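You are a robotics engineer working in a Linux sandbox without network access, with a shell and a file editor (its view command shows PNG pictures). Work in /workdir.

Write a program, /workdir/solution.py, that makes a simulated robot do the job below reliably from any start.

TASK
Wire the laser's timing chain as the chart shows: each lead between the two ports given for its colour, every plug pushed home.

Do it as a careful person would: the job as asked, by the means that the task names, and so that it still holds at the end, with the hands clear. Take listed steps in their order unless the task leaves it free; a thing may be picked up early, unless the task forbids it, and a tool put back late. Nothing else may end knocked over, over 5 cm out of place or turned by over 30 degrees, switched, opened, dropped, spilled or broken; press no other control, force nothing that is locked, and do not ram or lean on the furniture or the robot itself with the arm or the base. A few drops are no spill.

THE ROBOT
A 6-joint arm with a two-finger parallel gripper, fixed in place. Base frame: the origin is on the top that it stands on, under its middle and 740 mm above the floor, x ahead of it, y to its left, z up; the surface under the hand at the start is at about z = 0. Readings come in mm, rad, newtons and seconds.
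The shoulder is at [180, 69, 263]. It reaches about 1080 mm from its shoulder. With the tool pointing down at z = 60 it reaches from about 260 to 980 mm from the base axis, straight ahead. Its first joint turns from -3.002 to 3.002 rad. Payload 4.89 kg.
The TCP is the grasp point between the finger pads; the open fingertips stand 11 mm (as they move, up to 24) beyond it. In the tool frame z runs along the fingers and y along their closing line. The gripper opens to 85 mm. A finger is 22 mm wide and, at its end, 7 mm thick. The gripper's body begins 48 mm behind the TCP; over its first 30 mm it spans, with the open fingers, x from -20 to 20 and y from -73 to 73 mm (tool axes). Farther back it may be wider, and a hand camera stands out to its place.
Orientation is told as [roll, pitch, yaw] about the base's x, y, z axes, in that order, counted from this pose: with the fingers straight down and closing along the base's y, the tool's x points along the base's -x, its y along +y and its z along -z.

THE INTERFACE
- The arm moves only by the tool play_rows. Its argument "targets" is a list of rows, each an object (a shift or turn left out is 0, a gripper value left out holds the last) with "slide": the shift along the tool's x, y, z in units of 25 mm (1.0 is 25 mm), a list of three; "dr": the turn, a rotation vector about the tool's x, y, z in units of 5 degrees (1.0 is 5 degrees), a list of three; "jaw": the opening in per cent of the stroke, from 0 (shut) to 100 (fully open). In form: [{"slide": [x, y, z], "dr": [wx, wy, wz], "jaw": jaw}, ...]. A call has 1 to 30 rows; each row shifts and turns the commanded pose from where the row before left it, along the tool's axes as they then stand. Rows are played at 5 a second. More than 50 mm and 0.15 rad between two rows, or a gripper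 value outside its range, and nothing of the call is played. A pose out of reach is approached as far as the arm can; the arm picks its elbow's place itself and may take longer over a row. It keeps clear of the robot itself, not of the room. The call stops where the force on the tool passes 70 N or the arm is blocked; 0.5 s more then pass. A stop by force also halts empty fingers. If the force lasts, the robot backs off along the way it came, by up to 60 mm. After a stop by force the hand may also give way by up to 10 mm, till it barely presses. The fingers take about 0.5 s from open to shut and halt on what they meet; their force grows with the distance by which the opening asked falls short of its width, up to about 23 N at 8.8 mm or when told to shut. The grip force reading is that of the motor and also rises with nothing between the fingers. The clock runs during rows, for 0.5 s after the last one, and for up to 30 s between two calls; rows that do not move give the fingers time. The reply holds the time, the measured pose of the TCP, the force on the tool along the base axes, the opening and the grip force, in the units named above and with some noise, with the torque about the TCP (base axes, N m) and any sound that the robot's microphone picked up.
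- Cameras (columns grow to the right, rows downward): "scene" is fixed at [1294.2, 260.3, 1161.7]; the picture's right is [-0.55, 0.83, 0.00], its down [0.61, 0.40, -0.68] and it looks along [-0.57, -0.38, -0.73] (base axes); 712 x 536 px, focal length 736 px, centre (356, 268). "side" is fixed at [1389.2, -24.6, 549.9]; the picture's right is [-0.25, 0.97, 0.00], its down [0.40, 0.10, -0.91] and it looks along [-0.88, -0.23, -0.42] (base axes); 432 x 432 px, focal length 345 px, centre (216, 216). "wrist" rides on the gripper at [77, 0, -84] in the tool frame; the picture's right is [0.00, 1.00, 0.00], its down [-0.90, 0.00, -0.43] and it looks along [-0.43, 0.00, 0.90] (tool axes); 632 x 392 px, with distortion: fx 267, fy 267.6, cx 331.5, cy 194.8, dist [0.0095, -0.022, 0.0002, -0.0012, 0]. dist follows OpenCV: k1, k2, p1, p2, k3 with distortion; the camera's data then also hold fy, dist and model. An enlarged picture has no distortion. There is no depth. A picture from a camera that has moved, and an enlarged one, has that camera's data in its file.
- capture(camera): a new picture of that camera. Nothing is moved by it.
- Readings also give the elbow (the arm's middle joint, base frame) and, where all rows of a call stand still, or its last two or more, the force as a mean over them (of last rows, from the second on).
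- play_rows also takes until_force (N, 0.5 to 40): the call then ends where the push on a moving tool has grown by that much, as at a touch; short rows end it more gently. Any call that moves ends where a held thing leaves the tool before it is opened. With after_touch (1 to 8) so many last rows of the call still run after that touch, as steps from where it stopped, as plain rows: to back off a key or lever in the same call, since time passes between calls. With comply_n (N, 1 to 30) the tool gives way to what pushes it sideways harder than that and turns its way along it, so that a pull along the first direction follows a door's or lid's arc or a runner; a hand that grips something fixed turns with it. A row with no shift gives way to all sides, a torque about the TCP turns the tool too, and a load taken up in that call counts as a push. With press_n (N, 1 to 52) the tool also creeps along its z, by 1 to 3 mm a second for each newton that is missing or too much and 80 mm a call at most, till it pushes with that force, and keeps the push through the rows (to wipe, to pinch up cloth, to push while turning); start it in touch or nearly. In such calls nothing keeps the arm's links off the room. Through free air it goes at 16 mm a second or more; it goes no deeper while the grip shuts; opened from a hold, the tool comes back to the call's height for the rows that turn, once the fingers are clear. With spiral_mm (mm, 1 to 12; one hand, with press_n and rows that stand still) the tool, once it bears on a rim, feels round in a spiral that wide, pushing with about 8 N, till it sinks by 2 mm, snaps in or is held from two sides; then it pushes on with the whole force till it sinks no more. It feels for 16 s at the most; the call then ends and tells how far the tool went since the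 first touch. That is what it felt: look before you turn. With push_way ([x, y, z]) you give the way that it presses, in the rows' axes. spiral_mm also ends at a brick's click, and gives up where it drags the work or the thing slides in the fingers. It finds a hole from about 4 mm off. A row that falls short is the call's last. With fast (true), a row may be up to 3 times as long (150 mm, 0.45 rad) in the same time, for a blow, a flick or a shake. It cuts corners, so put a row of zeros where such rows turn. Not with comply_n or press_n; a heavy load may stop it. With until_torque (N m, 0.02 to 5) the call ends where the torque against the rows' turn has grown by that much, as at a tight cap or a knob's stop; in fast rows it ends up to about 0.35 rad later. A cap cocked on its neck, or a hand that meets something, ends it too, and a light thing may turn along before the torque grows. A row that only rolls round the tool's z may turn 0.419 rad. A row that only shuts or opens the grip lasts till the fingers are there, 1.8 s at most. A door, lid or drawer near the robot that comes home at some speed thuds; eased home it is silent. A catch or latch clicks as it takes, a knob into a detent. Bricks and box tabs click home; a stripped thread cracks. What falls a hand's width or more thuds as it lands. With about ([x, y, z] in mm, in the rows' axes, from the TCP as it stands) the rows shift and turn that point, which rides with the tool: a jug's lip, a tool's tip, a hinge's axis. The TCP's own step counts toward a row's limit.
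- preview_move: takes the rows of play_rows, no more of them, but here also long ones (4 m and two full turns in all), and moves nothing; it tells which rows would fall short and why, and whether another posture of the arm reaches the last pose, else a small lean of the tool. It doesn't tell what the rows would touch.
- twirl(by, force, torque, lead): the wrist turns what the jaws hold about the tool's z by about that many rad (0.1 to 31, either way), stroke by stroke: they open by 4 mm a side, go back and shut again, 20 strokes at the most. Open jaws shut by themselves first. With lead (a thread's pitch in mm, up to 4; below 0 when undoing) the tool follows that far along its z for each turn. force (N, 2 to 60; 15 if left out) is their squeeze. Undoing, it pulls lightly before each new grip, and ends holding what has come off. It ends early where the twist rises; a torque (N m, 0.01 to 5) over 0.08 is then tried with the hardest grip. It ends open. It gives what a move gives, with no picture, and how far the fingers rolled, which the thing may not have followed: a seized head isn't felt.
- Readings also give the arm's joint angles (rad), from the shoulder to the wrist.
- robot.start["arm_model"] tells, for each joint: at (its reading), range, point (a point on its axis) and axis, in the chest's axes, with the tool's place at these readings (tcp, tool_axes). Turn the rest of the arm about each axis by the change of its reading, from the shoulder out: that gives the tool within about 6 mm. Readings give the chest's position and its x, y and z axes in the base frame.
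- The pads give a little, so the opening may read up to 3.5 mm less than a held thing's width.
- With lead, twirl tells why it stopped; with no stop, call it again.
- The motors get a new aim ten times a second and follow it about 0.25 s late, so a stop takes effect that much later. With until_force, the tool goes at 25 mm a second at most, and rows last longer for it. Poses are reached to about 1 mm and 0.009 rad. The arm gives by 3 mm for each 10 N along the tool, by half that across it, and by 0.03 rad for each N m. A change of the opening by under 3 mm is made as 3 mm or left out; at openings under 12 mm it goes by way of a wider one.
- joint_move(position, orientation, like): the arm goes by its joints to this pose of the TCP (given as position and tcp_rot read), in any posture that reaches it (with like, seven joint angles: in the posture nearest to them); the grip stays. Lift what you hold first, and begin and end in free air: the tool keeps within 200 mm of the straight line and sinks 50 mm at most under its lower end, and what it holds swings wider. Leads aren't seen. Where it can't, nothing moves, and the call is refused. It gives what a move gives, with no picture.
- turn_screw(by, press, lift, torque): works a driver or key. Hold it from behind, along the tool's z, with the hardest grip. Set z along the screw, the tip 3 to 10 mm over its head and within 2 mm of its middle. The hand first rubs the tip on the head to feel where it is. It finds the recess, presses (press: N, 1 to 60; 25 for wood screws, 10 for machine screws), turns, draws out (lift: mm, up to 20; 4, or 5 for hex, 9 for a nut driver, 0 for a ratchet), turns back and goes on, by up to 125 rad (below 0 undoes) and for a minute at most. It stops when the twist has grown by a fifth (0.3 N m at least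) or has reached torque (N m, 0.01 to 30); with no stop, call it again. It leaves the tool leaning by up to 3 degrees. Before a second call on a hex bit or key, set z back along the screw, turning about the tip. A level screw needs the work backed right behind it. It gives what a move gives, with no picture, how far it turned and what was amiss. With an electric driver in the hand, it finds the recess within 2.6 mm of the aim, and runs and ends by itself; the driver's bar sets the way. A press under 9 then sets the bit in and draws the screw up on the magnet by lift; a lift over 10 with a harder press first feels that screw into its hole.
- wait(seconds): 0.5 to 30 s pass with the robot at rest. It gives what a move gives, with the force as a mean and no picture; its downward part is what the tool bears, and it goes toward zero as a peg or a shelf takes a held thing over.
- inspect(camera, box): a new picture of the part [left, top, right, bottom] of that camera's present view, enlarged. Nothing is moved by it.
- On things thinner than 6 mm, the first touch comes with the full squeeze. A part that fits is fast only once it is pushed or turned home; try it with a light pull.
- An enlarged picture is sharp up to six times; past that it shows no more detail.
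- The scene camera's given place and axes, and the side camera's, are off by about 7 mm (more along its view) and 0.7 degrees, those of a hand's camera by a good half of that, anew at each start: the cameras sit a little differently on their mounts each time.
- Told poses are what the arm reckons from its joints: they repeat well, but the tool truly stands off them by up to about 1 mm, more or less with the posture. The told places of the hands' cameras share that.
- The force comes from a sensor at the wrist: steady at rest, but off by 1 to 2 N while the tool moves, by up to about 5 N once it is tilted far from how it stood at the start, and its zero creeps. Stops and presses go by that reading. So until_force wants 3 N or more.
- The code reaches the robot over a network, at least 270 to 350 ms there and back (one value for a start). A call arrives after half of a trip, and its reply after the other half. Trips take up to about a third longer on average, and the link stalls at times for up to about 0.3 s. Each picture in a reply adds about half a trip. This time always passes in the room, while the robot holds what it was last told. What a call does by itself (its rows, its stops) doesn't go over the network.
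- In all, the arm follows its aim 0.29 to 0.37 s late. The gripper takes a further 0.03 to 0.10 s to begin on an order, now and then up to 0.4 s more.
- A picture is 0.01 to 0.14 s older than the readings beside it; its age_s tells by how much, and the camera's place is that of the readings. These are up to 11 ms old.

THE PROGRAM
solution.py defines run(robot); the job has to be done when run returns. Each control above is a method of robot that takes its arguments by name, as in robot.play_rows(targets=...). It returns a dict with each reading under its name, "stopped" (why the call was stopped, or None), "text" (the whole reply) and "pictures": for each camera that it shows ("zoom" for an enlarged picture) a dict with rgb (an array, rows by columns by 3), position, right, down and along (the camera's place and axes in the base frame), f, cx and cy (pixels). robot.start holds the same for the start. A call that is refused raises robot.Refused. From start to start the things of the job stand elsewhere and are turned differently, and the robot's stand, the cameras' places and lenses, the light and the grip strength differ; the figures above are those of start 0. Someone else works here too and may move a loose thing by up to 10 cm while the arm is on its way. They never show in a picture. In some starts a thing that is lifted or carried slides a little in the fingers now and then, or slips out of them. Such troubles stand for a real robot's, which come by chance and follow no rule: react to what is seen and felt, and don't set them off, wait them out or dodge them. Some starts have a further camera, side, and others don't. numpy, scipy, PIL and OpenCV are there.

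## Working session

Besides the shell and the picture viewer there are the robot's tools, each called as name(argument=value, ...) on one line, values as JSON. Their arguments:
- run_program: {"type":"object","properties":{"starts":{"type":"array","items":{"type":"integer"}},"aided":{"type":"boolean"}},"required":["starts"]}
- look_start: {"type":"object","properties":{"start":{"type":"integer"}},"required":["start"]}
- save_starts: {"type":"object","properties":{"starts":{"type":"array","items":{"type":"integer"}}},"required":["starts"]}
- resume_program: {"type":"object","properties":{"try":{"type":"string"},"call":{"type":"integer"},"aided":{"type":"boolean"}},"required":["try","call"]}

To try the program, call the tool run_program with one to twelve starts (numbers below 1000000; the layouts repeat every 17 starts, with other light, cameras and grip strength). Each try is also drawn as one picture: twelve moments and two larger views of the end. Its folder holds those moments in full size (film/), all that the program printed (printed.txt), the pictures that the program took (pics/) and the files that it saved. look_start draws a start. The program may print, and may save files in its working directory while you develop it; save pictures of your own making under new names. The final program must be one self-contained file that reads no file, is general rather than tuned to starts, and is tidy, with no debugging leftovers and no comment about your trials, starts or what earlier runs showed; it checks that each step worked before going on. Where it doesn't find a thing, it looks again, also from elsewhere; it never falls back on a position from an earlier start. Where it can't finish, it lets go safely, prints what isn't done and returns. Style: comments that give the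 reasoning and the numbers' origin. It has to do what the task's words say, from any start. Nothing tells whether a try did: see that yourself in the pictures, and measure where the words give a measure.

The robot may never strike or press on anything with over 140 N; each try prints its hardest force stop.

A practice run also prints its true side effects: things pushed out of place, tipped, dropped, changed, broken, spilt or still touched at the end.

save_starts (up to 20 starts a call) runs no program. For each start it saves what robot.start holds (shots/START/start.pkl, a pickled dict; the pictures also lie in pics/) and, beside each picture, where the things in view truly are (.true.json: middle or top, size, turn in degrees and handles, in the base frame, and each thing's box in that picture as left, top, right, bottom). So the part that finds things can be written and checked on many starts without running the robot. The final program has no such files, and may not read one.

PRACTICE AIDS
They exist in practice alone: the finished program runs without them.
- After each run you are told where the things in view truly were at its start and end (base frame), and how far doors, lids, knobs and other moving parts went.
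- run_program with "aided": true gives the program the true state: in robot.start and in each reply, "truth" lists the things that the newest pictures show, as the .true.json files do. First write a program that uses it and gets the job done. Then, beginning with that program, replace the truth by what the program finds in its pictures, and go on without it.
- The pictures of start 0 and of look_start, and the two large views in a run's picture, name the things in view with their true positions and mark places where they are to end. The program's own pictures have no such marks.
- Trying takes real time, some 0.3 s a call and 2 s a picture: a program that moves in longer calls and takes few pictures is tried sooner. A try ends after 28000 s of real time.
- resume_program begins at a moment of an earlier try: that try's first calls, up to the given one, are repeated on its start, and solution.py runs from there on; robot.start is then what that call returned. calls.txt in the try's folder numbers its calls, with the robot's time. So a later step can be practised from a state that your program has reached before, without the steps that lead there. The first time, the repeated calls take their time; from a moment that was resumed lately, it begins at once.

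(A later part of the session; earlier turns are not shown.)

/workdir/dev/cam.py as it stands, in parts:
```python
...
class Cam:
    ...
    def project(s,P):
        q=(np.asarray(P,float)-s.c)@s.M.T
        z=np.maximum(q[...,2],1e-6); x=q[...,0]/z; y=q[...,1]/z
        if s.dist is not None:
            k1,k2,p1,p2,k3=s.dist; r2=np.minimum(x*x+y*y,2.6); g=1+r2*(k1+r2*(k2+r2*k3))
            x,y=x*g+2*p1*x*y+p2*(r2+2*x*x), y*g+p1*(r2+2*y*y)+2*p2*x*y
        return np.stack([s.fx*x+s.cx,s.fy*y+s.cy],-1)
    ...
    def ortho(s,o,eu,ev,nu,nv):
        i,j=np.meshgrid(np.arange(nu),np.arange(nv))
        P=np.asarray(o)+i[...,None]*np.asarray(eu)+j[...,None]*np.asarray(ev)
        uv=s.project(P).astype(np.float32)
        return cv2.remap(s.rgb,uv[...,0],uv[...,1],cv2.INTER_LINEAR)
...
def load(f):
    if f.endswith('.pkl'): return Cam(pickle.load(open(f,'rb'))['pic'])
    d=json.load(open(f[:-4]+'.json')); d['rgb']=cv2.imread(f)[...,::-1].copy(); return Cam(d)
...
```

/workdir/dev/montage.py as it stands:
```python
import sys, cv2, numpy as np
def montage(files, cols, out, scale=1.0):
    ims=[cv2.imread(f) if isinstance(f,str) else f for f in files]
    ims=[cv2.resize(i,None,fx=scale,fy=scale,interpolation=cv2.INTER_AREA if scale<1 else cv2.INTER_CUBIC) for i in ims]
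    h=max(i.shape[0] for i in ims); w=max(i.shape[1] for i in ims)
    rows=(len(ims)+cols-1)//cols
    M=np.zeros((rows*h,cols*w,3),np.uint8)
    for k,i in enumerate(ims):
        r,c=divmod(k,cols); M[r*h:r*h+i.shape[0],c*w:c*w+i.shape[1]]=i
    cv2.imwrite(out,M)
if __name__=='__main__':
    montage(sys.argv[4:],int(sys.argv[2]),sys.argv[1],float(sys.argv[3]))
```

run_program(starts=[0], aided=true)

```text
start 0: the program ran to its end; ended at 43 s after 38 calls; force stops 0; side effects: none; picture: runs/004_start0/film.png
truly, at the start (base frame, mm): green lead middle [746.0, -208.0, 3.0]; green plug middle [610.0, -123.0, 6.0], turned 63.0 degrees; green plug middle [592.0, -162.0, 6.0], turned 65.0 degrees; white lead middle [364.0, -169.0, 3.0]; white plug middle [476.0, -55.0, 7.0], turned -65.0 degrees; white plug middle [502.0, -89.0, 7.0], turned -130.0 degrees; red lead middle [726.0, -263.0, 3.0]; red plug middle [571.0, -246.0, 6.0], turned -93.0 degrees; red plug middle [564.0, -275.0, 6.0], turned -90.0 degrees; orange lead middle [276.0, -120.0, 4.0]; orange plug middle [424.0, -187.0, 7.0], turned 25.0 degrees; orange plug middle [396.0, -225.0, 7.0], turned -118.0 degrees; yellow lead middle [782.0, -323.0, 3.0]; yellow plug middle [622.0, -331.0, 7.0], turned 93.0 degrees; yellow plug middle [630.0, -373.0, 7.0], turned 59.0 degrees; blue lead middle [194.0, -388.0, 3.0]
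truly, at the end (base frame, mm): green lead middle [745.0, -209.0, 3.0]; green plug middle [610.0, -123.0, 6.0], turned 63.0 degrees; green plug middle [592.0, -162.0, 6.0], turned 65.0 degrees; white lead middle [364.0, -169.0, 3.0]; white plug middle [476.0, -55.0, 7.0], turned -65.0 degrees; white plug middle [502.0, -89.0, 7.0], turned -130.0 degrees; red lead middle [715.0, -296.0, 10.0]; red plug middle [552.0, -293.0, 7.0], turned -79.0 degrees; red plug middle [635.0, -438.0, 40.0], turned 179.0 degrees; orange lead middle [276.0, -120.0, 4.0]; orange plug middle [424.0, -187.0, 7.0], turned 25.0 degrees; orange plug middle [396.0, -225.0, 7.0], turned -118.0 degrees; yellow lead middle [782.0, -323.0, 3.0]; yellow plug middle [622.0, -331.0, 7.0], turned 82.0 degrees; yellow plug middle [630.0, -373.0, 7.0], turned 59.0 degrees; blue lead middle [194.0, -388.0, 3.0]
0, 1.658, 2.768, 1.899, 0.801] | elbow: [295.9, -198.0, 556.0] | joints allow a turn about the tool's z of: [2.269, -3.84] | chest position: [-0.1, -0.2, 263.0] | chest axes: [[1.0, 
go t=36.0 [ 634.9 -429.4   59.7] err [-0.1   0.68 -0.54] [ 0.59 -0.   -0.18] F [3.8, 15.8, -5.0] w 12.9 q [-0.724, 0.808, 0.0, 1.655, 2.754, 1.887, 0.803] pics []
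-12 clock: 36.0 | position: [634.9, -429.4, 59.7] | tcp_rot: [0.0, -0.426, -1.574] | ft_force: [3.8, 15.8, -5.0] | ft_torque: [0.22, 0.24, -0.04] | grip_width: 12.9 | gripper_force: 22.9 | joint angles: [-0.724, 0.808, 0.0, 1.655, 2.754, 1.887, 0.803] | elbow: [294.9, -198.0, 556.9] | joints allow a turn about the tool's z of: [2.269, -3.84] | chest position: [-0.1, -0.2, 263.0] | chest axes: [[1.0, 0
go t=37.1 [ 634.9 -429.8   60.6] err [-0.1   1.28  0.36] [ 0.13  0.26 -0.02] F [2.1, 17.8, -4.9] w 12.9 q [-0.721, 0.81, 0.0, 1.655, 2.759, 1.895, 0.799] pics []
-13 clock: 37.1 | position: [634.9, -429.8, 60.6] | tcp_rot: [-0.005, -0.434, -1.569] | ft_force: [2.1, 17.8, -4.9] | ft_torque: [0.26, 0.23, -0.09] | grip_width: 12.9 | gripper_force: 23.1 | joint angles: [-0.721, 0.81, 0.0, 1.655, 2.759, 1.895, 0.799] | elbow: [296.0, -198.1, 556.0] | joints allow a turn about the tool's z of: [2.269, -3.84] | chest position: [-0.1, -0.2, 263.0] | chest axes: [[1.0,
go t=38.3 [ 635.1 -430.1   60.9] err [0.1  1.98 0.66] [ 0.02  0.16 -0.14] F [0.6, 23.9, -3.1] w 12.9 q [-0.721, 0.81, 0.0, 1.655, 2.759, 1.897, 0.805] pics []
-14 clock: 38.3 | position: [635.1, -430.1, 60.9] | tcp_rot: [-0.003, -0.436, -1.572] | ft_force: [0.6, 23.9, -3.1] | ft_torque: [0.35, 0.33, -0.14] | grip_width: 12.9 | gripper_force: 22.8 | joint angles: [-0.721, 0.81, 0.0, 1.655, 2.759, 1.897, 0.805] | elbow: [296.0, -198.1, 556.0] | joints allow a turn about the tool's z of: [2.269, -3.84] | chest position: [-0.1, -0.2, 263.0] | chest axes: [[1.0,
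clock: 41.0
position: [635.1, -429.9, 60.9]
tcp_rot: [-0.002, -0.436, -1.572]
ft_force: [2.1, 0.6, -1.8]
mean force: [2.35, 0.68, -1.86]
ft_torque: [-0.16, 0.28, -0.11]
grip_width: 24.1
gripper_force: 0.1
joint angles: [-0.721, 0.808, 0.0, 1.655, 2.759, 1.895, 0.803]
elbow: [296.0, -198.1, 556.0]
joints allow a turn about the tool's z of: [2.269, -3.84]
chest position: [-0.1, -0.2, 263.0]
chest axes: [[1.0, 0.0, 0.0], [0.0, 1.0, 0.0], [0.0, 0.0, 1.0]]
go t=42.3 [ 634.4 -421.2   99.2] err [-0.8  -8.19  2.04] [-1.55 -0.46 -0.01] F [2.3, 1.3, -2.2] w 24.1 q [-0.707, 0.735, 0.0, 1.684, 2.733, 1.915, 0.812] pics []
```

```bash
cd /workdir; R=runs/004_start0; grep -E "^go|STOP" $R/printed.txt | cut -c1-170; grep -vE "^go" $R/printed.txt | head -52 | cut -c1-200 | grep -vE "chest|elbow|joint"; grep -iE "click|sound|heard" $R/printed.txt; cat > dev/show.py <<'E'
import sys,pickle,cv2,numpy as np
from montage import montage
d=sys.argv[1]; cols=int(sys.argv[2]); sc=float(sys.argv[3]); ims=[]
for n in sys.argv[4:]:
    p=pickle.load(open(f'{d}/{n}.pkl','rb')); pic=p['pic'] if 'pic' in p else p
    im=pic['rgb'][...,::-1].copy()
    if pic['down'][2]>0 or pic['rgb'].shape[1]==632 or pic['position'][2]<500: im=cv2.rotate(im,cv2.ROTATE_180)
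    cv2.putText(im,n,(5,15),0,.5,(0,255,255),1); ims.append(im)
montage(ims,cols,'/workdir/dev/m1.png',sc)
E
python3 dev/show.py $R 3 1 a0 a0s a1 a2 a3 a3z a3s a4 a4z;  cp dev/m1.png dev/m2.png; python3 dev/show.py $R 3 1 a5z a5s a6z a6s a7 a7s
```

```text
go t=5.8 [ 573.8 -274.6   66.7] err [-0.12  0.66 -0.04] [-0.1   0.1   0.14] F [1.0, 1.1, -0.2] w 23.5 q [-0.621, 0.712, 0.0, 1.592, 1.937, 1.813, 2.59] pics []
go t=8.0 [ 574.4 -275.8   36.6] err [ 0.48 -0.54 -0.14] [ 0.1  -0.08 -0.13] F [1.2, 0.3, 0.6] w 23.5 q [-0.625, 0.763, 0.0, 1.597, 1.993, 1.808, 2.59] pics []
STOP stopped in row 6: the force on the tool changed by as much as was asked; the commanded pose now lies on the row's line, as far along as the tool got
go t=10.4 [ 574.  -275.5   26.4] err [ 0.08 -0.24  7.66] [ 0.15 -0.2  -0.15] F [0.8, 0.4, 1.2] w 23.5 q [-0.625, 0.778, 0.0, 1.6, 2.011, 1.806, 2.588] pics []
go t=12.9 [ 574.1 -275.5   27.5] err [ 0.18 -0.24  0.26] [-0.05  0.21 -0.17] F [0.5, 0.1, 0.2] w 23.5 q [-0.623, 0.78, 0.0, 1.597, 2.004, 1.812, 2.594] pics []
go t=16.1 [ 573.9 -275.1   86.3] err [-0.02  0.16 -0.44] [-0.16 -0.01 -0.07] F [0.7, 0.6, -0.9] w 12.9 q [-0.623, 0.682, 0.0, 1.585, 1.901, 1.812, 2.592] pics []
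go t=21.3 [ 634.9 -397.9   60.6] err [-0.1   0.18  0.36] [ 0.13  0.1  -0.06] F [1.5, 1.4, -1.2] w 12.9 q [-0.684, 0.784, 0.0, 1.709, 2.777, 1.904, 0.84] pics []
go t=23.4 [ 634.6 -414.4   59.6] err [-0.4  -0.32 -0.64] [ 0.13  0.1  -0.17] F [2.0, 0.8, -1.5] w 12.9 q [-0.703, 0.798, 0.0, 1.682, 2.77, 1.899, 0.822] pics []
go t=25.5 [ 634.9 -416.3   60.4] err [-0.1  -0.22  0.16] [-0.44 -0.15 -0.11] F [2.5, 1.0, -1.7] w 12.9 q [-0.705, 0.799, 0.0, 1.684, 2.782, 1.902, 0.819] pics []
go t=26.6 [ 634.8 -417.5   60.3] err [-0.2   0.58  0.06] [ 0.31 -0.36  0.39] F [2.0, 1.9, -1.6] w 12.9 q [-0.71, 0.796, 0.0, 1.682, 2.777, 1.887, 0.806] pics []
go t=27.8 [ 635.3 -419.7   60.7] err [0.3  0.38 0.46] [ 0.08  0.1  -0.17] F [3.2, 2.0, -0.6] w 12.9 q [-0.709, 0.801, 0.0, 1.672, 2.766, 1.897, 0.815] pics []
go t=29.0 [ 635.5 -421.3   60.7] err [0.5  0.78 0.46] [ 0.08 -0.   -0.01] F [2.9, 4.7, 1.5] w 12.9 q [-0.712, 0.803, 0.0, 1.67, 2.766, 1.897, 0.812] pics []
go t=30.2 [ 635.2 -422.6   60.5] err [0.2  1.48 0.26] [ 0.31  0.1  -0.06] F [2.4, 9.3, 1.4] w 12.9 q [-0.714, 0.803, 0.0, 1.667, 2.763, 1.894, 0.808] pics []
go t=31.4 [ 635.  -424.2   60. ] err [ 0.    1.88 -0.24] [-0.1   0.16  0.2 ] F [2.3, 13.0, 1.3] w 12.9 q [-0.716, 0.806, 0.0, 1.667, 2.768, 1.897, 0.803] pics []
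go t=32.5 [ 635.1 -425.6   59. ] err [ 0.1   1.48 -1.24] [ 0.31 -0.   -0.01] F [1.9, 18.5, 1.3] w 12.9 q [-0.719, 0.806, 0.0, 1.663, 2.763, 1.89, 0.805] pics []
go t=33.6 [ 634.7 -429.1   59.2] err [-0.3  -1.02 -1.04] [ 0.19 -0.21  0.31] F [3.9, 13.7, -3.0] w 12.9 q [-0.723, 0.81, 0.0, 1.662, 2.77, 1.888, 0.796] pics []
go t=34.8 [ 634.9 -429.    59.1] err [-0.1   0.08 -1.14] [-0.21  0.16  0.03] F [3.4, 11.9, -4.2] w 12.9 q [-0.719, 0.812, 0.0, 1.658, 2.768, 1.899, 0.801] pics []
go t=36.0 [ 634.9 -429.4   59.7] err [-0.1   0.68 -0.54] [ 0.59 -0.   -0.18] F [3.8, 15.8, -5.0] w 12.9 q [-0.724, 0.808, 0.0, 1.655, 2.754, 1.887, 0.803] pics []
go t=37.1 [ 634.9 -429.8   60.6] err [-0.1   1.28  0.36] [ 0.13  0.26 -0.02] F [2.1, 17.8, -4.9] w 12.9 q [-0.721, 0.81, 0.0, 1.655, 2.759, 1.895, 0.799] pics []
go t=38.3 [ 635.1 -430.1   60.9] err [0.1  1.98 0.66] [ 0.02  0.16 -0.14] F [0.6, 23.9, -3.1] w 12.9 q [-0.721, 0.81, 0.0, 1.655, 2.759, 1.897, 0.805] pics []
go t=42.3 [ 634.4 -421.2   99.2] err [-0.8  -8.19  2.04] [-1.55 -0.46 -0.01] F [2.3, 1.3, -2.2] w 24.1 q [-0.707, 0.735, 0.0, 1.684, 2.733, 1.915, 0.812] pics []
STOP stopped in row 6: the force on the tool changed by as much as was asked; the commanded pose now lies on the row's line, as far along as the tool got
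clock: 10.4
position: [574.0, -275.5, 26.4]
tcp_rot: [-0.003, -0.433, 3.114]
ft_force: [0.8, 0.4, 1.2]
ft_torque: [-0.02, 0.11, 0.06]
grip_width: 23.5
gripper_force: 0.1
stopped in row 6: the force on the tool changed by as much as was asked; the commanded pose now lies on the row's line, as far along as the tool got
wait clock: 11.8
position: [574.0, -275.6, 26.4]
tcp_rot: [-0.005, -0.433, 3.116]
ft_force: [0.5, 0.2, 0.6]
mean force: [0.66, 0.41, 0.76]
ft_torque: [0.03, 0.07, 0.05]
grip_width: 23.5
gripper_force: 0.0
clock: 14.3
position: [574.1, -275.4, 27.4]
tcp_rot: [0.002, -0.44, 3.12]
ft_force: [1.3, 0.1, 0.5]
mean force: [1.09, 0.21, 0.27]
ft_torque: [0.0, 0.17, 0.03]
grip_width: 12.9
gripper_force: 23.0
clock: 41.0
```

View /workdir/dev/m2.png

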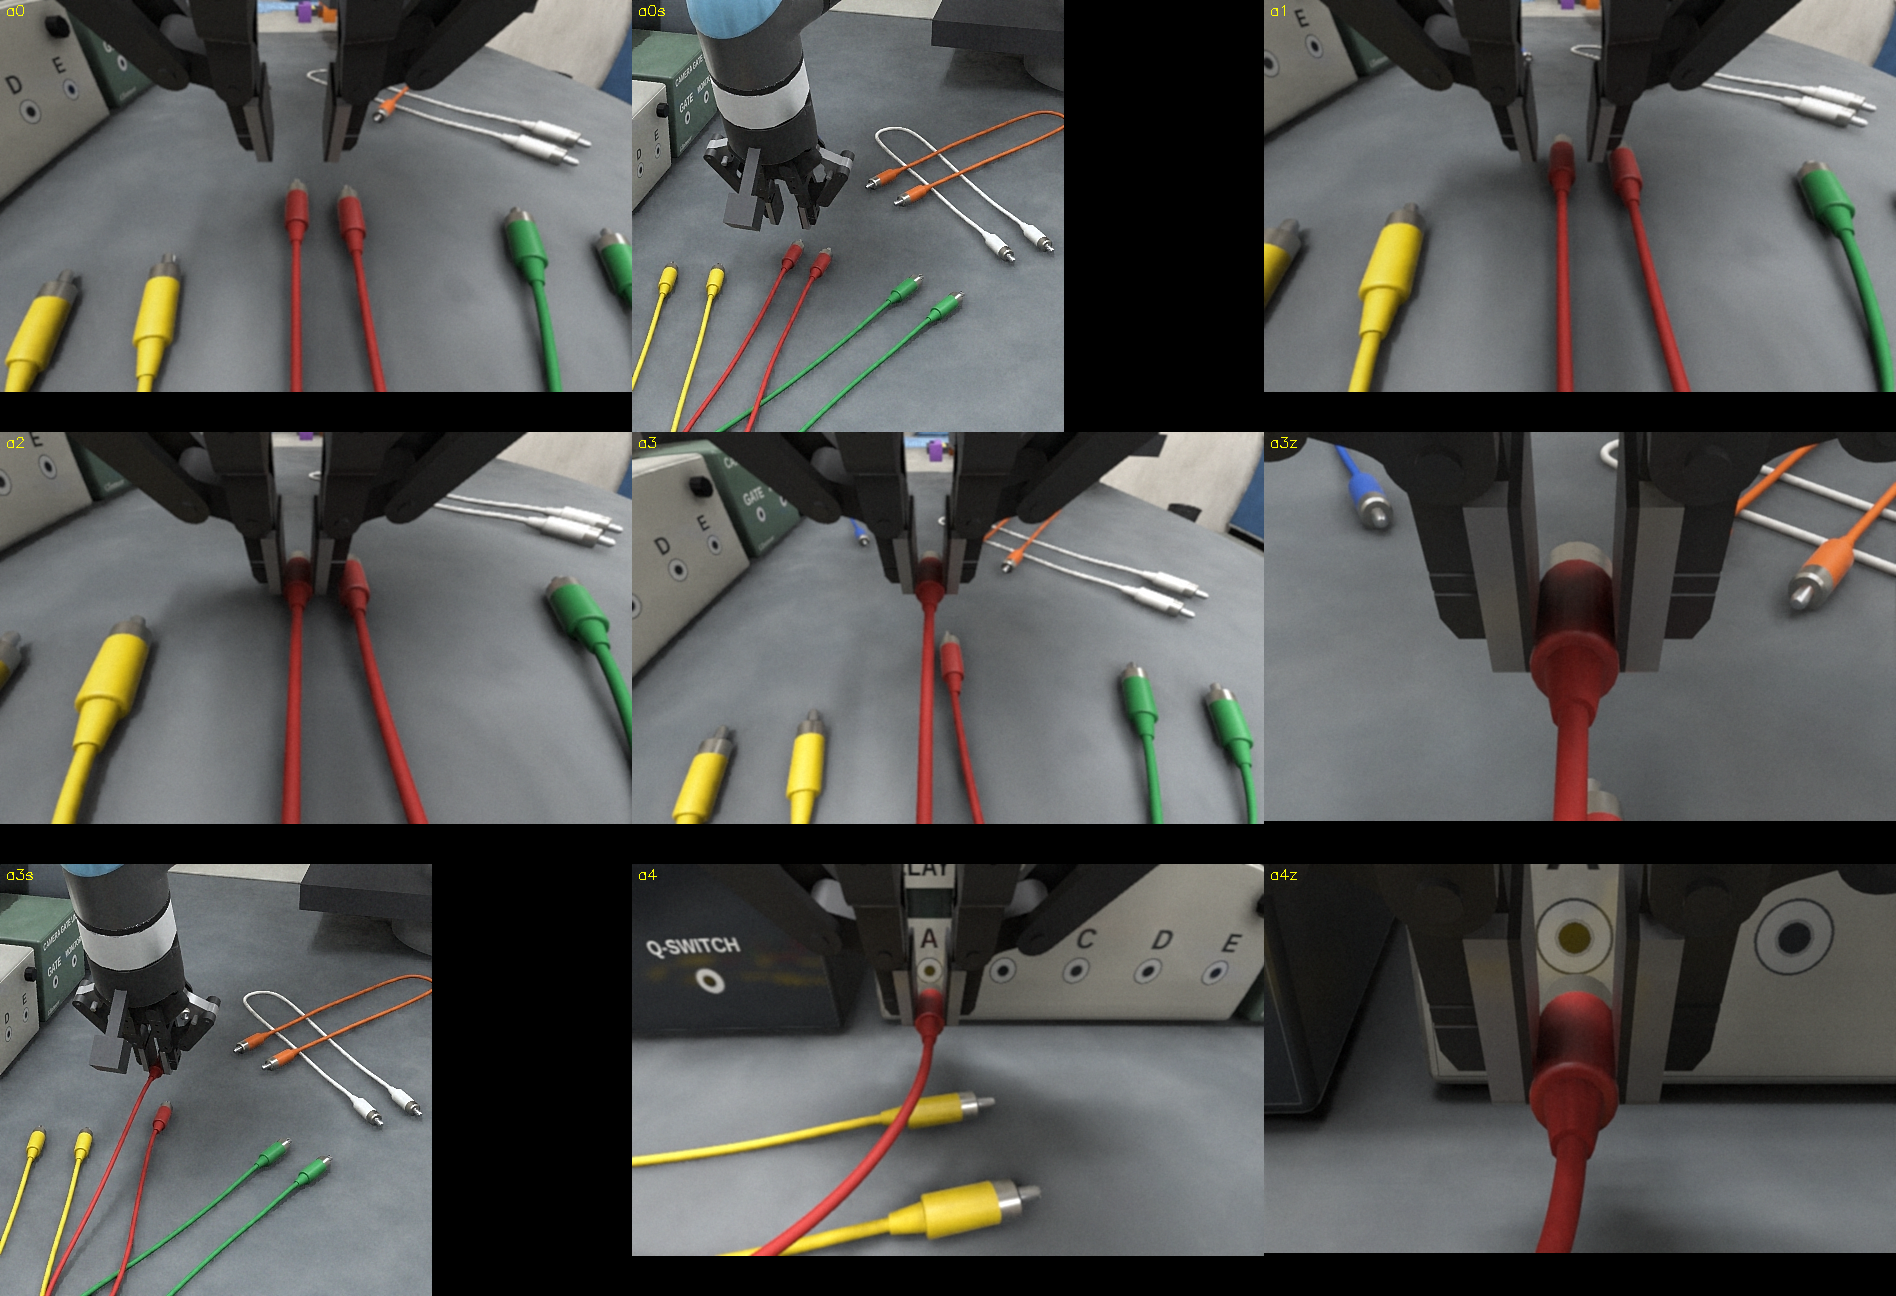

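View /workdir/dev/m1.png

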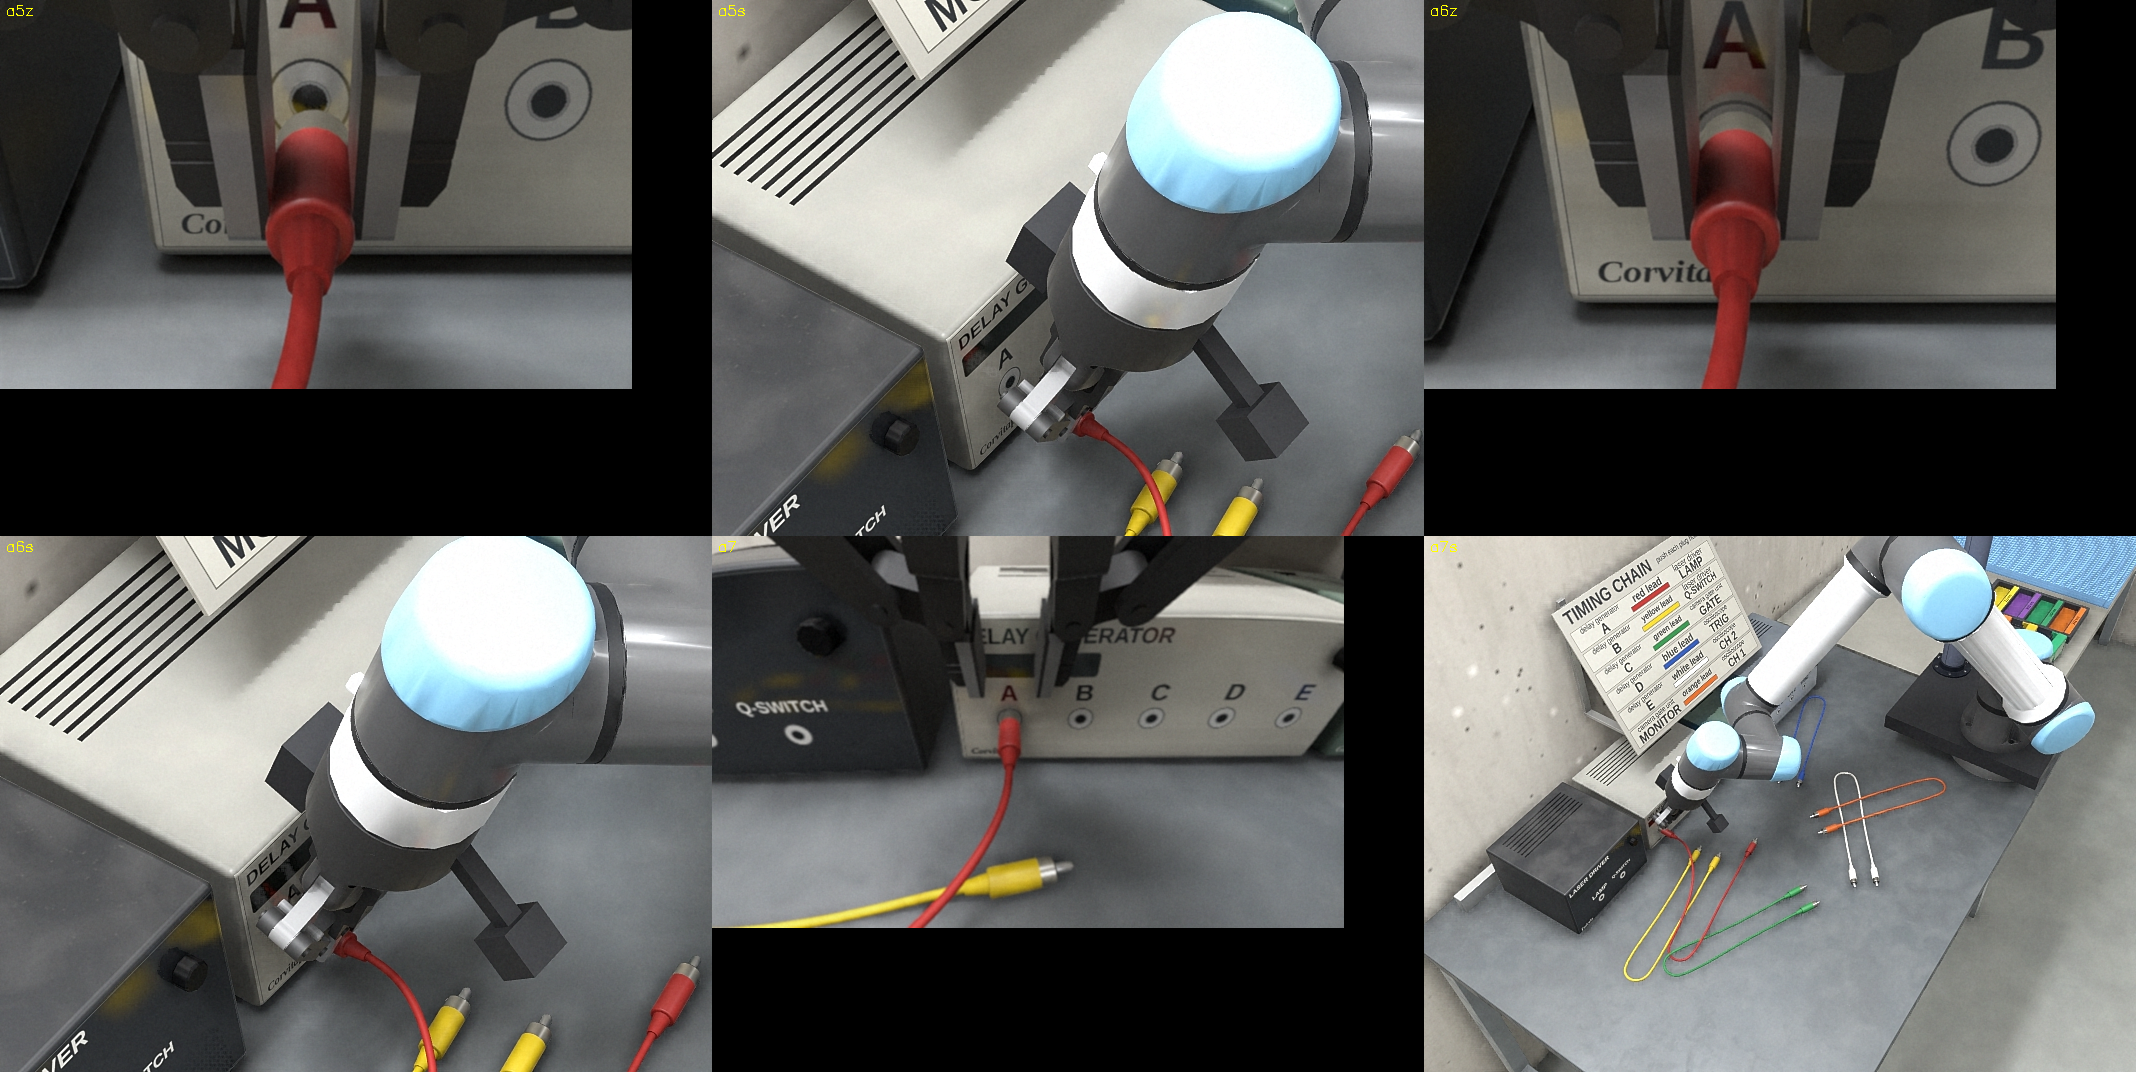

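```bash
cd /workdir/dev; cat > t2.py <<'E'
from cam import *
from montage import montage
def grid(im,x0,dx,y0,dy,step=20):
    im=im.copy()
    for i in range(im.shape[1]):
        x=x0+i*dx
        if abs(x/50-round(x/50))<abs(dx)/100: cv2.line(im,(i,0),(i,8),(255,0,255),1); cv2.putText(im,str(round(x)),(i-12,20),0,.4,(255,0,255),1)
    for j in range(im.shape[0]):
        y=y0+j*dy
        if abs(y/step-round(y/step))<abs(dy)/step/2: cv2.line(im,(0,j),(8,j),(255,0,255),1); cv2.putText(im,str(round(y)),(10,j+4),0,.4,(255,0,255),1)
    return im
ims=[]
for f in ['w0','w2','w3']:
    c=load(f'../runs/003_start0/{f}.pkl')
    ims.append(grid(c.ortho([950,-454,200],[-.5,0,0],[0,0,-.5],1900,420),950,-.5,200,-.5)[...,::-1])
montage(ims,1,'m1.png')
ims=[]
for z in [0,100,130]:
    c=load('../shots/0/pics/000_scene.png')
    ims.append(grid(c.ortho([1150,-750,z],[-1,0,0],[0,1,0],1300,420),1150,-1,-750,1,50)[...,::-1])
montage(ims,1,'m2.png')
E
python3 t2.py
```

```text
(no output)
```

View /workdir/dev/m1.png

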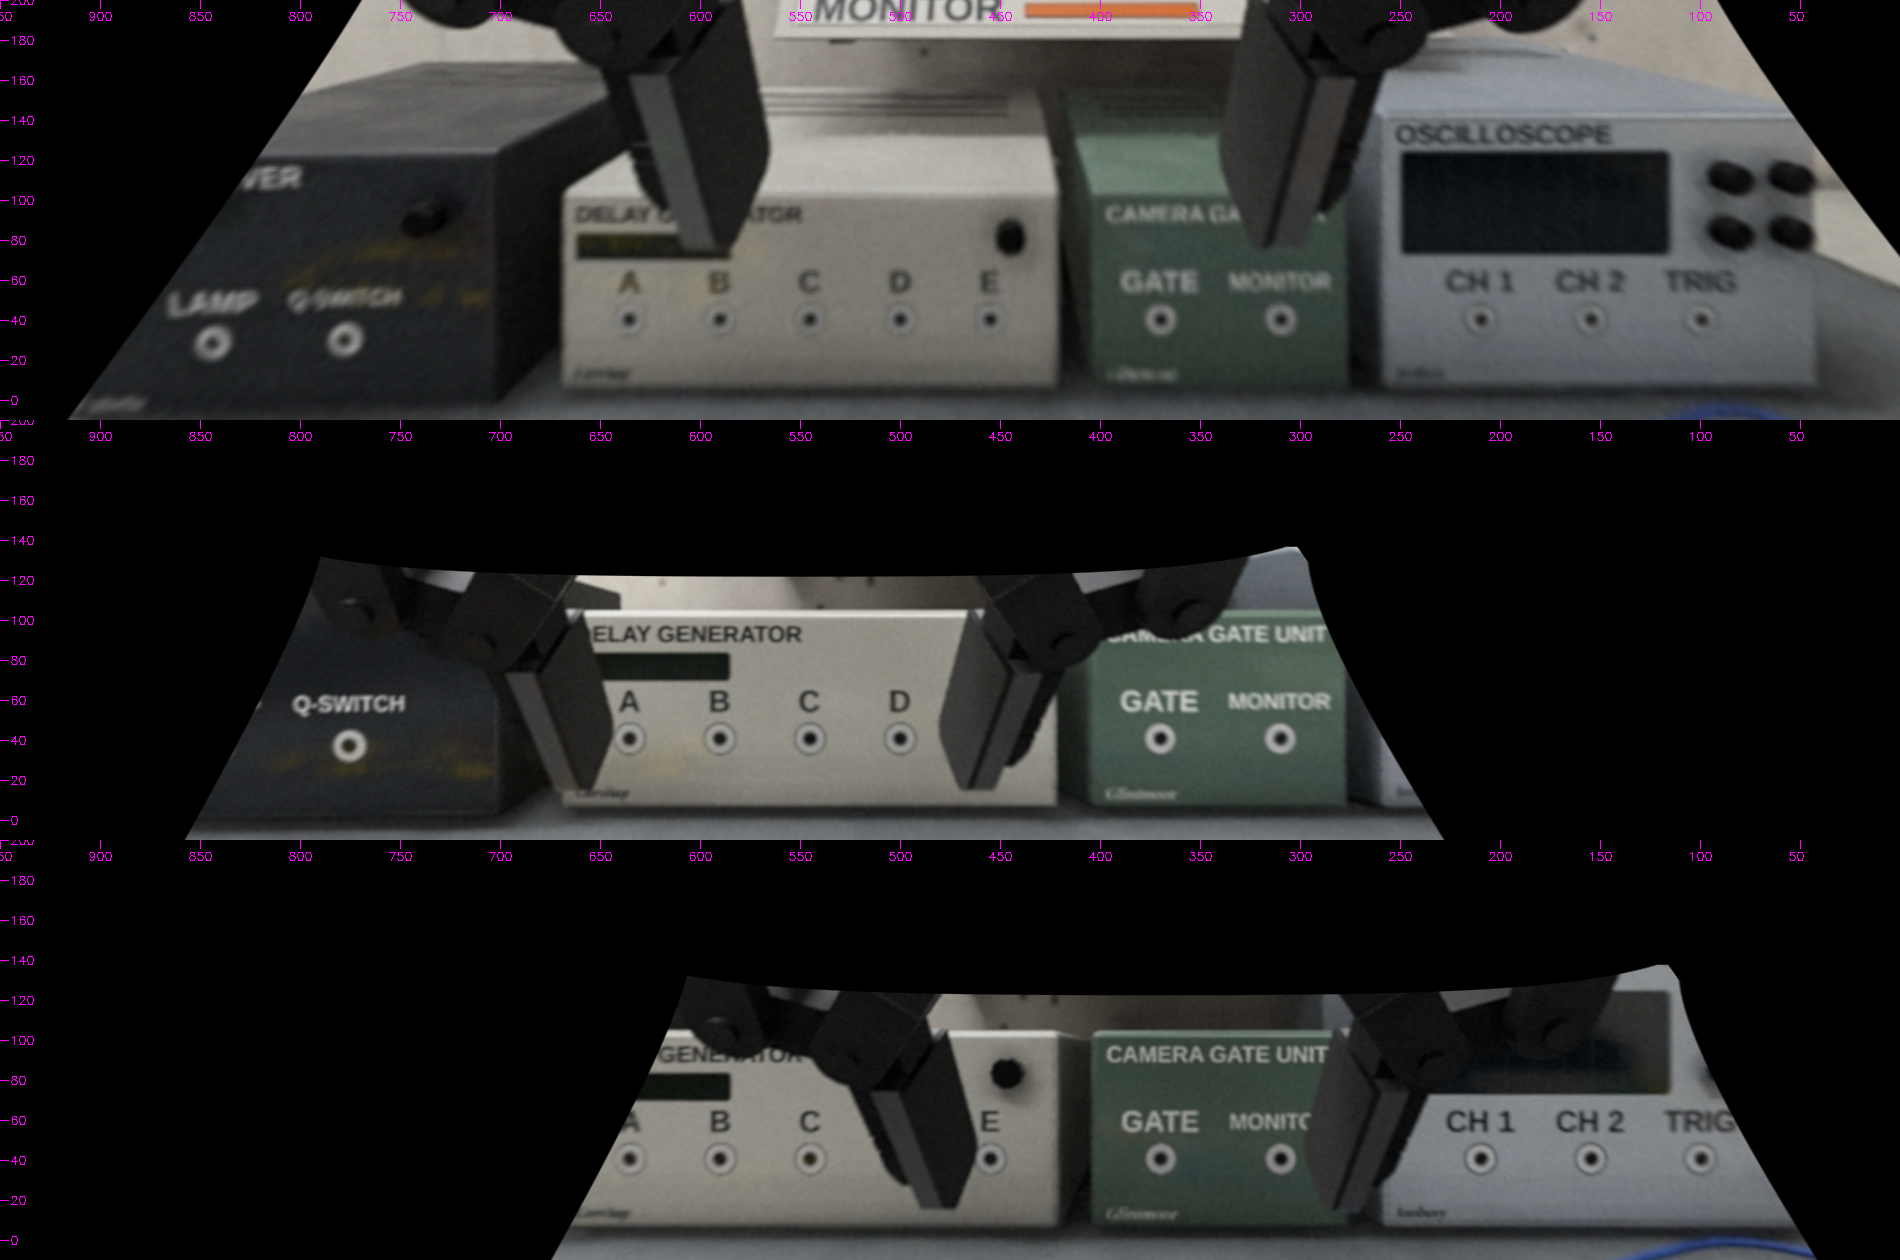

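View /workdir/dev/m2.png

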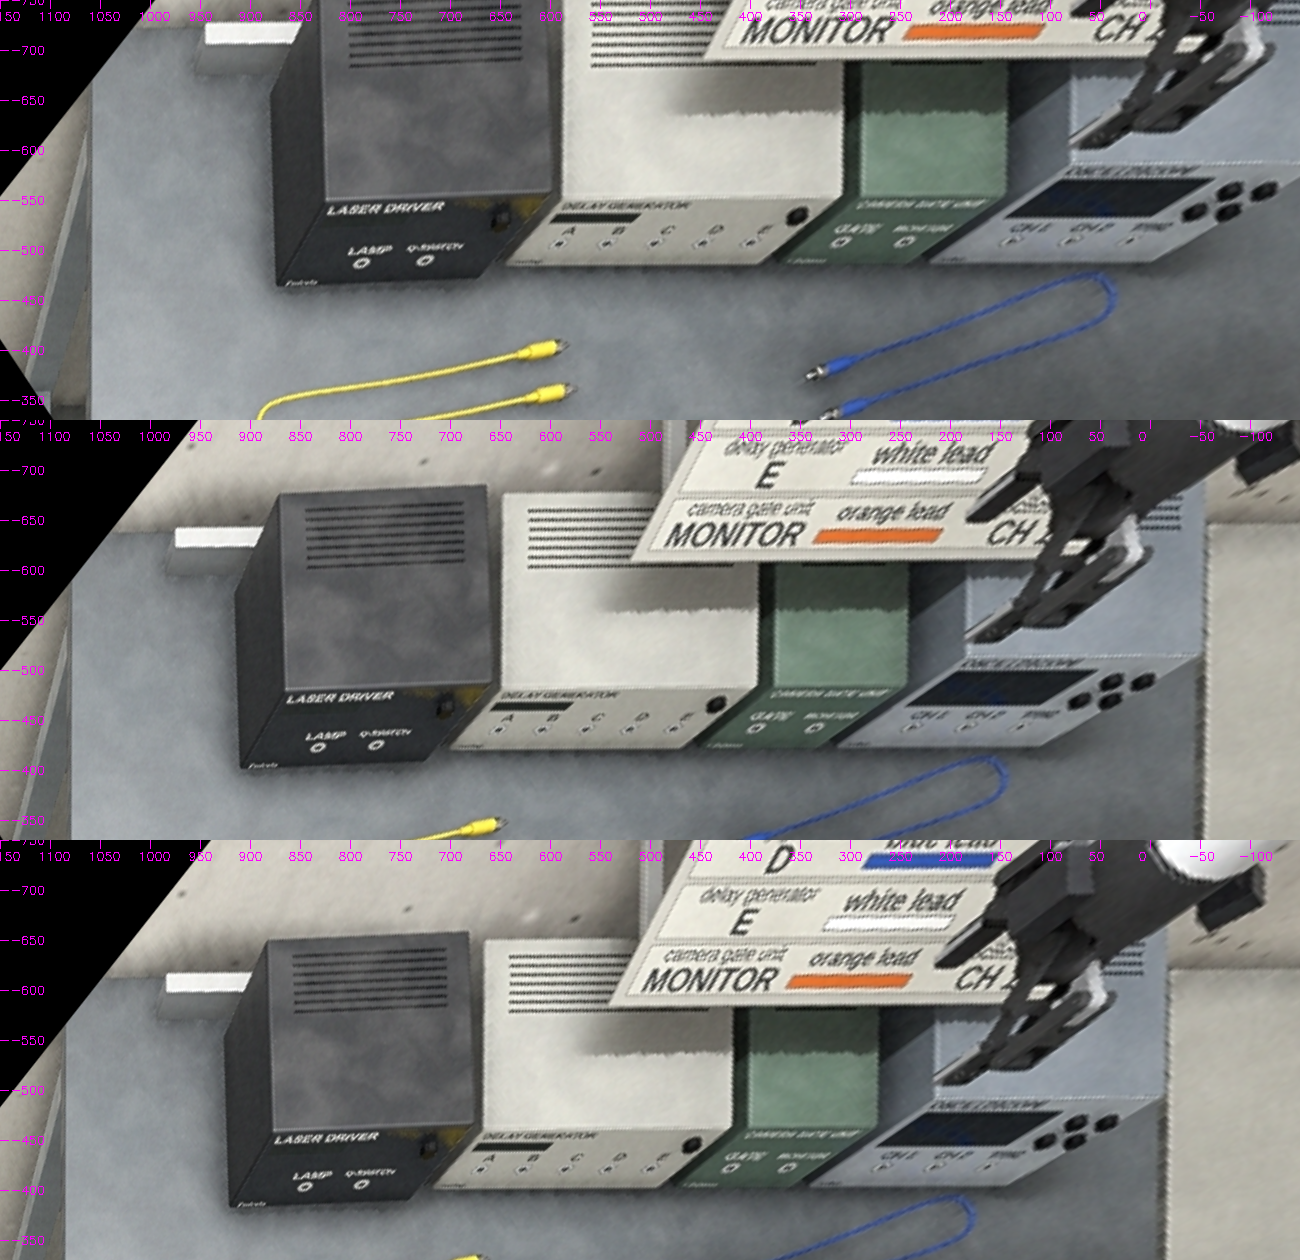

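```bash
cd /workdir/dev; cat > t3.py <<'E'
from cam import *
from montage import montage
import math,time
def feats(rgb):
    im=cv2.GaussianBlur(rgb.astype(np.float32),(0,0),1.5)+8
    L=np.log(im)
    return np.dstack([L.mean(2),L[...,1]-(L[...,0]+L[...,2])/2,L[...,0]-L[...,2]])
def template():
    P=[];V=[]
    def patch(us,ns,zs,rgb):
        for u in us:
            for n in ns:
                for z in zs: P.append((u,n,z)); V.append(rgb)
    patch(range(-105,106,35),[-15,-50],[104],(215,215,205))
    patch(range(-105,106,35),[0],[25,60],(165,165,152))
    patch(range(-255,-150,25),[-15,-50],[104],(120,155,130))
    patch(range(-255,-150,25),[0],[25,60],(70,100,82))
    patch(range(-480,-300,35),[-15,-50],[144],(150,160,178))
    patch(range(-480,-300,35),[0],[25],(135,142,155))
    patch(range(-410,-300,35),[0],[104],(30,33,38))
    patch(range(190,330,45),[-40,-100],[128],(90,90,95))
    patch(range(190,330,45),[10],[60],(38,40,45))
    patch(range(-450,130,50),[40,150],[0],(110,115,120))
    return np.array(P,float),feats(np.array(V,np.uint8)[:,None].repeat(1,1)*1)[:,0] if False else np.array([feats(np.full((1,1,3),v,np.uint8))[0,0] for v in V])
def find_row(cam):
    P,V=template(); V=V-V.mean(0); V/=np.linalg.norm(V,axis=0)
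    F=feats(cam.rgb); h,w=F.shape[:2]
    def score(poses):
        c,s=np.cos(poses[:,2:3]),np.sin(poses[:,2:3])
        X=np.stack([poses[:,0:1]+c*P[:,0]-s*P[:,1],poses[:,1:2]+s*P[:,0]+c*P[:,1],0*c+P[:,2]],-1)
        uv=cam.project(X); u=np.clip(uv[...,0],0,w-1).round().astype(int); v=np.clip(uv[...,1],0,h-1).round().astype(int)
        S=F[v,u]; S=S-S.mean(1,keepdims=True)
        return ((S*V).sum(1)/(np.linalg.norm(S,axis=1)+1e-3)).mean(1)
    # green candidates
    gx,gy=np.meshgrid(np.arange(-700,1100,20.),np.arange(-1100,1100,20.))
    uv=cam.project(np.dstack([gx,gy,0*gx+104])).astype(np.float32)
    G=cv2.remap(F[...,1],uv[...,0],uv[...,1],cv2.INTER_LINEAR); G=cv2.blur(G,(3,3))
    idx=np.argsort(-G.ravel())[:300]
    poses=[]
    for a in np.radians(np.arange(0,360,5.)):
        c,s=math.cos(a),math.sin(a)
        poses.append(np.column_stack([gx.ravel()[idx]+205*c-30*s,gy.ravel()[idx]+205*s+30*c,np.full(len(idx),a)]))
    poses=np.concatenate(poses); sc=np.concatenate([score(p) for p in np.array_split(poses,10)])
    b=poses[sc.argmax()]
    far=(np.hypot(*(poses[:,:2]-b[:2]).T)>100)|(np.cos(poses[:,2]-b[2])<.9)
    g=np.stack(np.meshgrid(np.arange(-30,31,5.),np.arange(-30,31,5.),np.radians(np.arange(-6,7,1.5))),-1).reshape(-1,3)+b
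    s2=score(g); k=np.argsort(-s2)[:20]
    return g[k].mean(0),s2.max(),sc[far].max()
if __name__=='__main__':
  ims=[]
  for s in range(17):
    t=time.time()
    c=load(f'../shots/{s}/pics/000_scene.png')
    b,sc,s2=find_row(c); a=b[2]
    c2=load(f'../shots/{s}/pics/000_side.png'); b2,sc2,_=find_row(c2)
    print(s,b[:2],round((np.degrees(a)+180)%360-180,1),round(sc,2),round(s2,2),'side',b2[:2],round((np.degrees(b2[2])+180)%360-180,1),round(sc2,2),round(time.time()-t,1))
    eu=np.array([math.cos(a),math.sin(a),0]); en=np.array([-eu[1],eu[0],0]); o=np.array([b[0],b[1],0])
    im=c.ortho(o+eu*600-en*250+[0,0,5],-eu*2.5,en*2.5,500,350)[...,::-1].copy()
    q=-o; cv2.circle(im,(int((600-q@eu)/2.5),int((250+q@en)/2.5)),4,(255,0,255),-1); cv2.line(im,(0,100),(500,100),(255,0,255),1); cv2.line(im,(240,90),(240,110),(255,0,255),1)
    cv2.putText(im,str(s),(5,20),0,.7,(0,255,255),2)
    ims.append(im)
  montage(ims,4,'m1.png')
E
python3 t3.py
```

```text
0 [ 522.   -483.75] 0.1 0.9 0.59 side [ 552.   -458.75] 0.8 0.91 0.7
1 [ 519.5  -416.75] -0.4 0.91 0.57 side [ 562.33 -427.98] -2.6 0.86 0.7
2 [ 482.25 -379.75] -3.2 0.87 0.61 side [ 489.75 -369.25] -1.7 0.72 0.7
3 [ 548.25 -459.25] -3.2 0.88 0.65 side [ 551.08 -467.48] -6.0 0.84 0.7
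4 [ 189.92 -574.74] -47.8 0.74 0.56 side [ 134.92 -603.74] -46.5 0.83 0.7
5 [ 538.61 -417.25] 1.6 0.88 0.58 side [ 532.75 -422.25] -1.0 0.81 0.7
6 [ 535.25 -445.25] -0.3 0.82 0.58 side [ 539.35 -446.55] -10.4 0.63 0.6
7 [ 555.6  -323.05] -5.9 0.85 0.55 side [ 521.33 -330.73] -4.3 0.83 0.6
8 [ 583.25 -397.75] -2.8 0.87 0.58 side [ 557.58 -426.48] -4.5 0.88 0.7
9 [ 520.5  -495.75] 1.3 0.86 0.62 side [ 541.5  -453.75] 1.9 0.85 0.7
10 [ 567.08 -464.98] -6.0 0.71 0.54 side [ 548.58 -470.98] -6.4 0.66 0.7
11 [ 515.33 -441.23] -3.6 0.78 0.54 side [ 510.83 -460.98] -3.0 0.82 0.7
12 [ 552.58 -476.48] -4.6 0.83 0.54 side [ 547.33 -483.48] -3.1 0.8 0.7
13 [ 559.5  -431.25] -2.2 0.9 0.65 side [ 553.75 -411.75] -3.4 0.89 0.7
14 [ 565.  -452.5] -0.5 0.92 0.67 side [ 511.5 -483. ] 1.2 0.92 0.7
15 [ 531.61 -422.25] 3.2 0.91 0.61 side [ 556.25 -396.5 ] 0.9 0.82 0.7
16 [ 540.5 -414.5] -0.5 0.84 0.58 side [ 531.75 -409.5 ] -0.8 0.78 0.7
```

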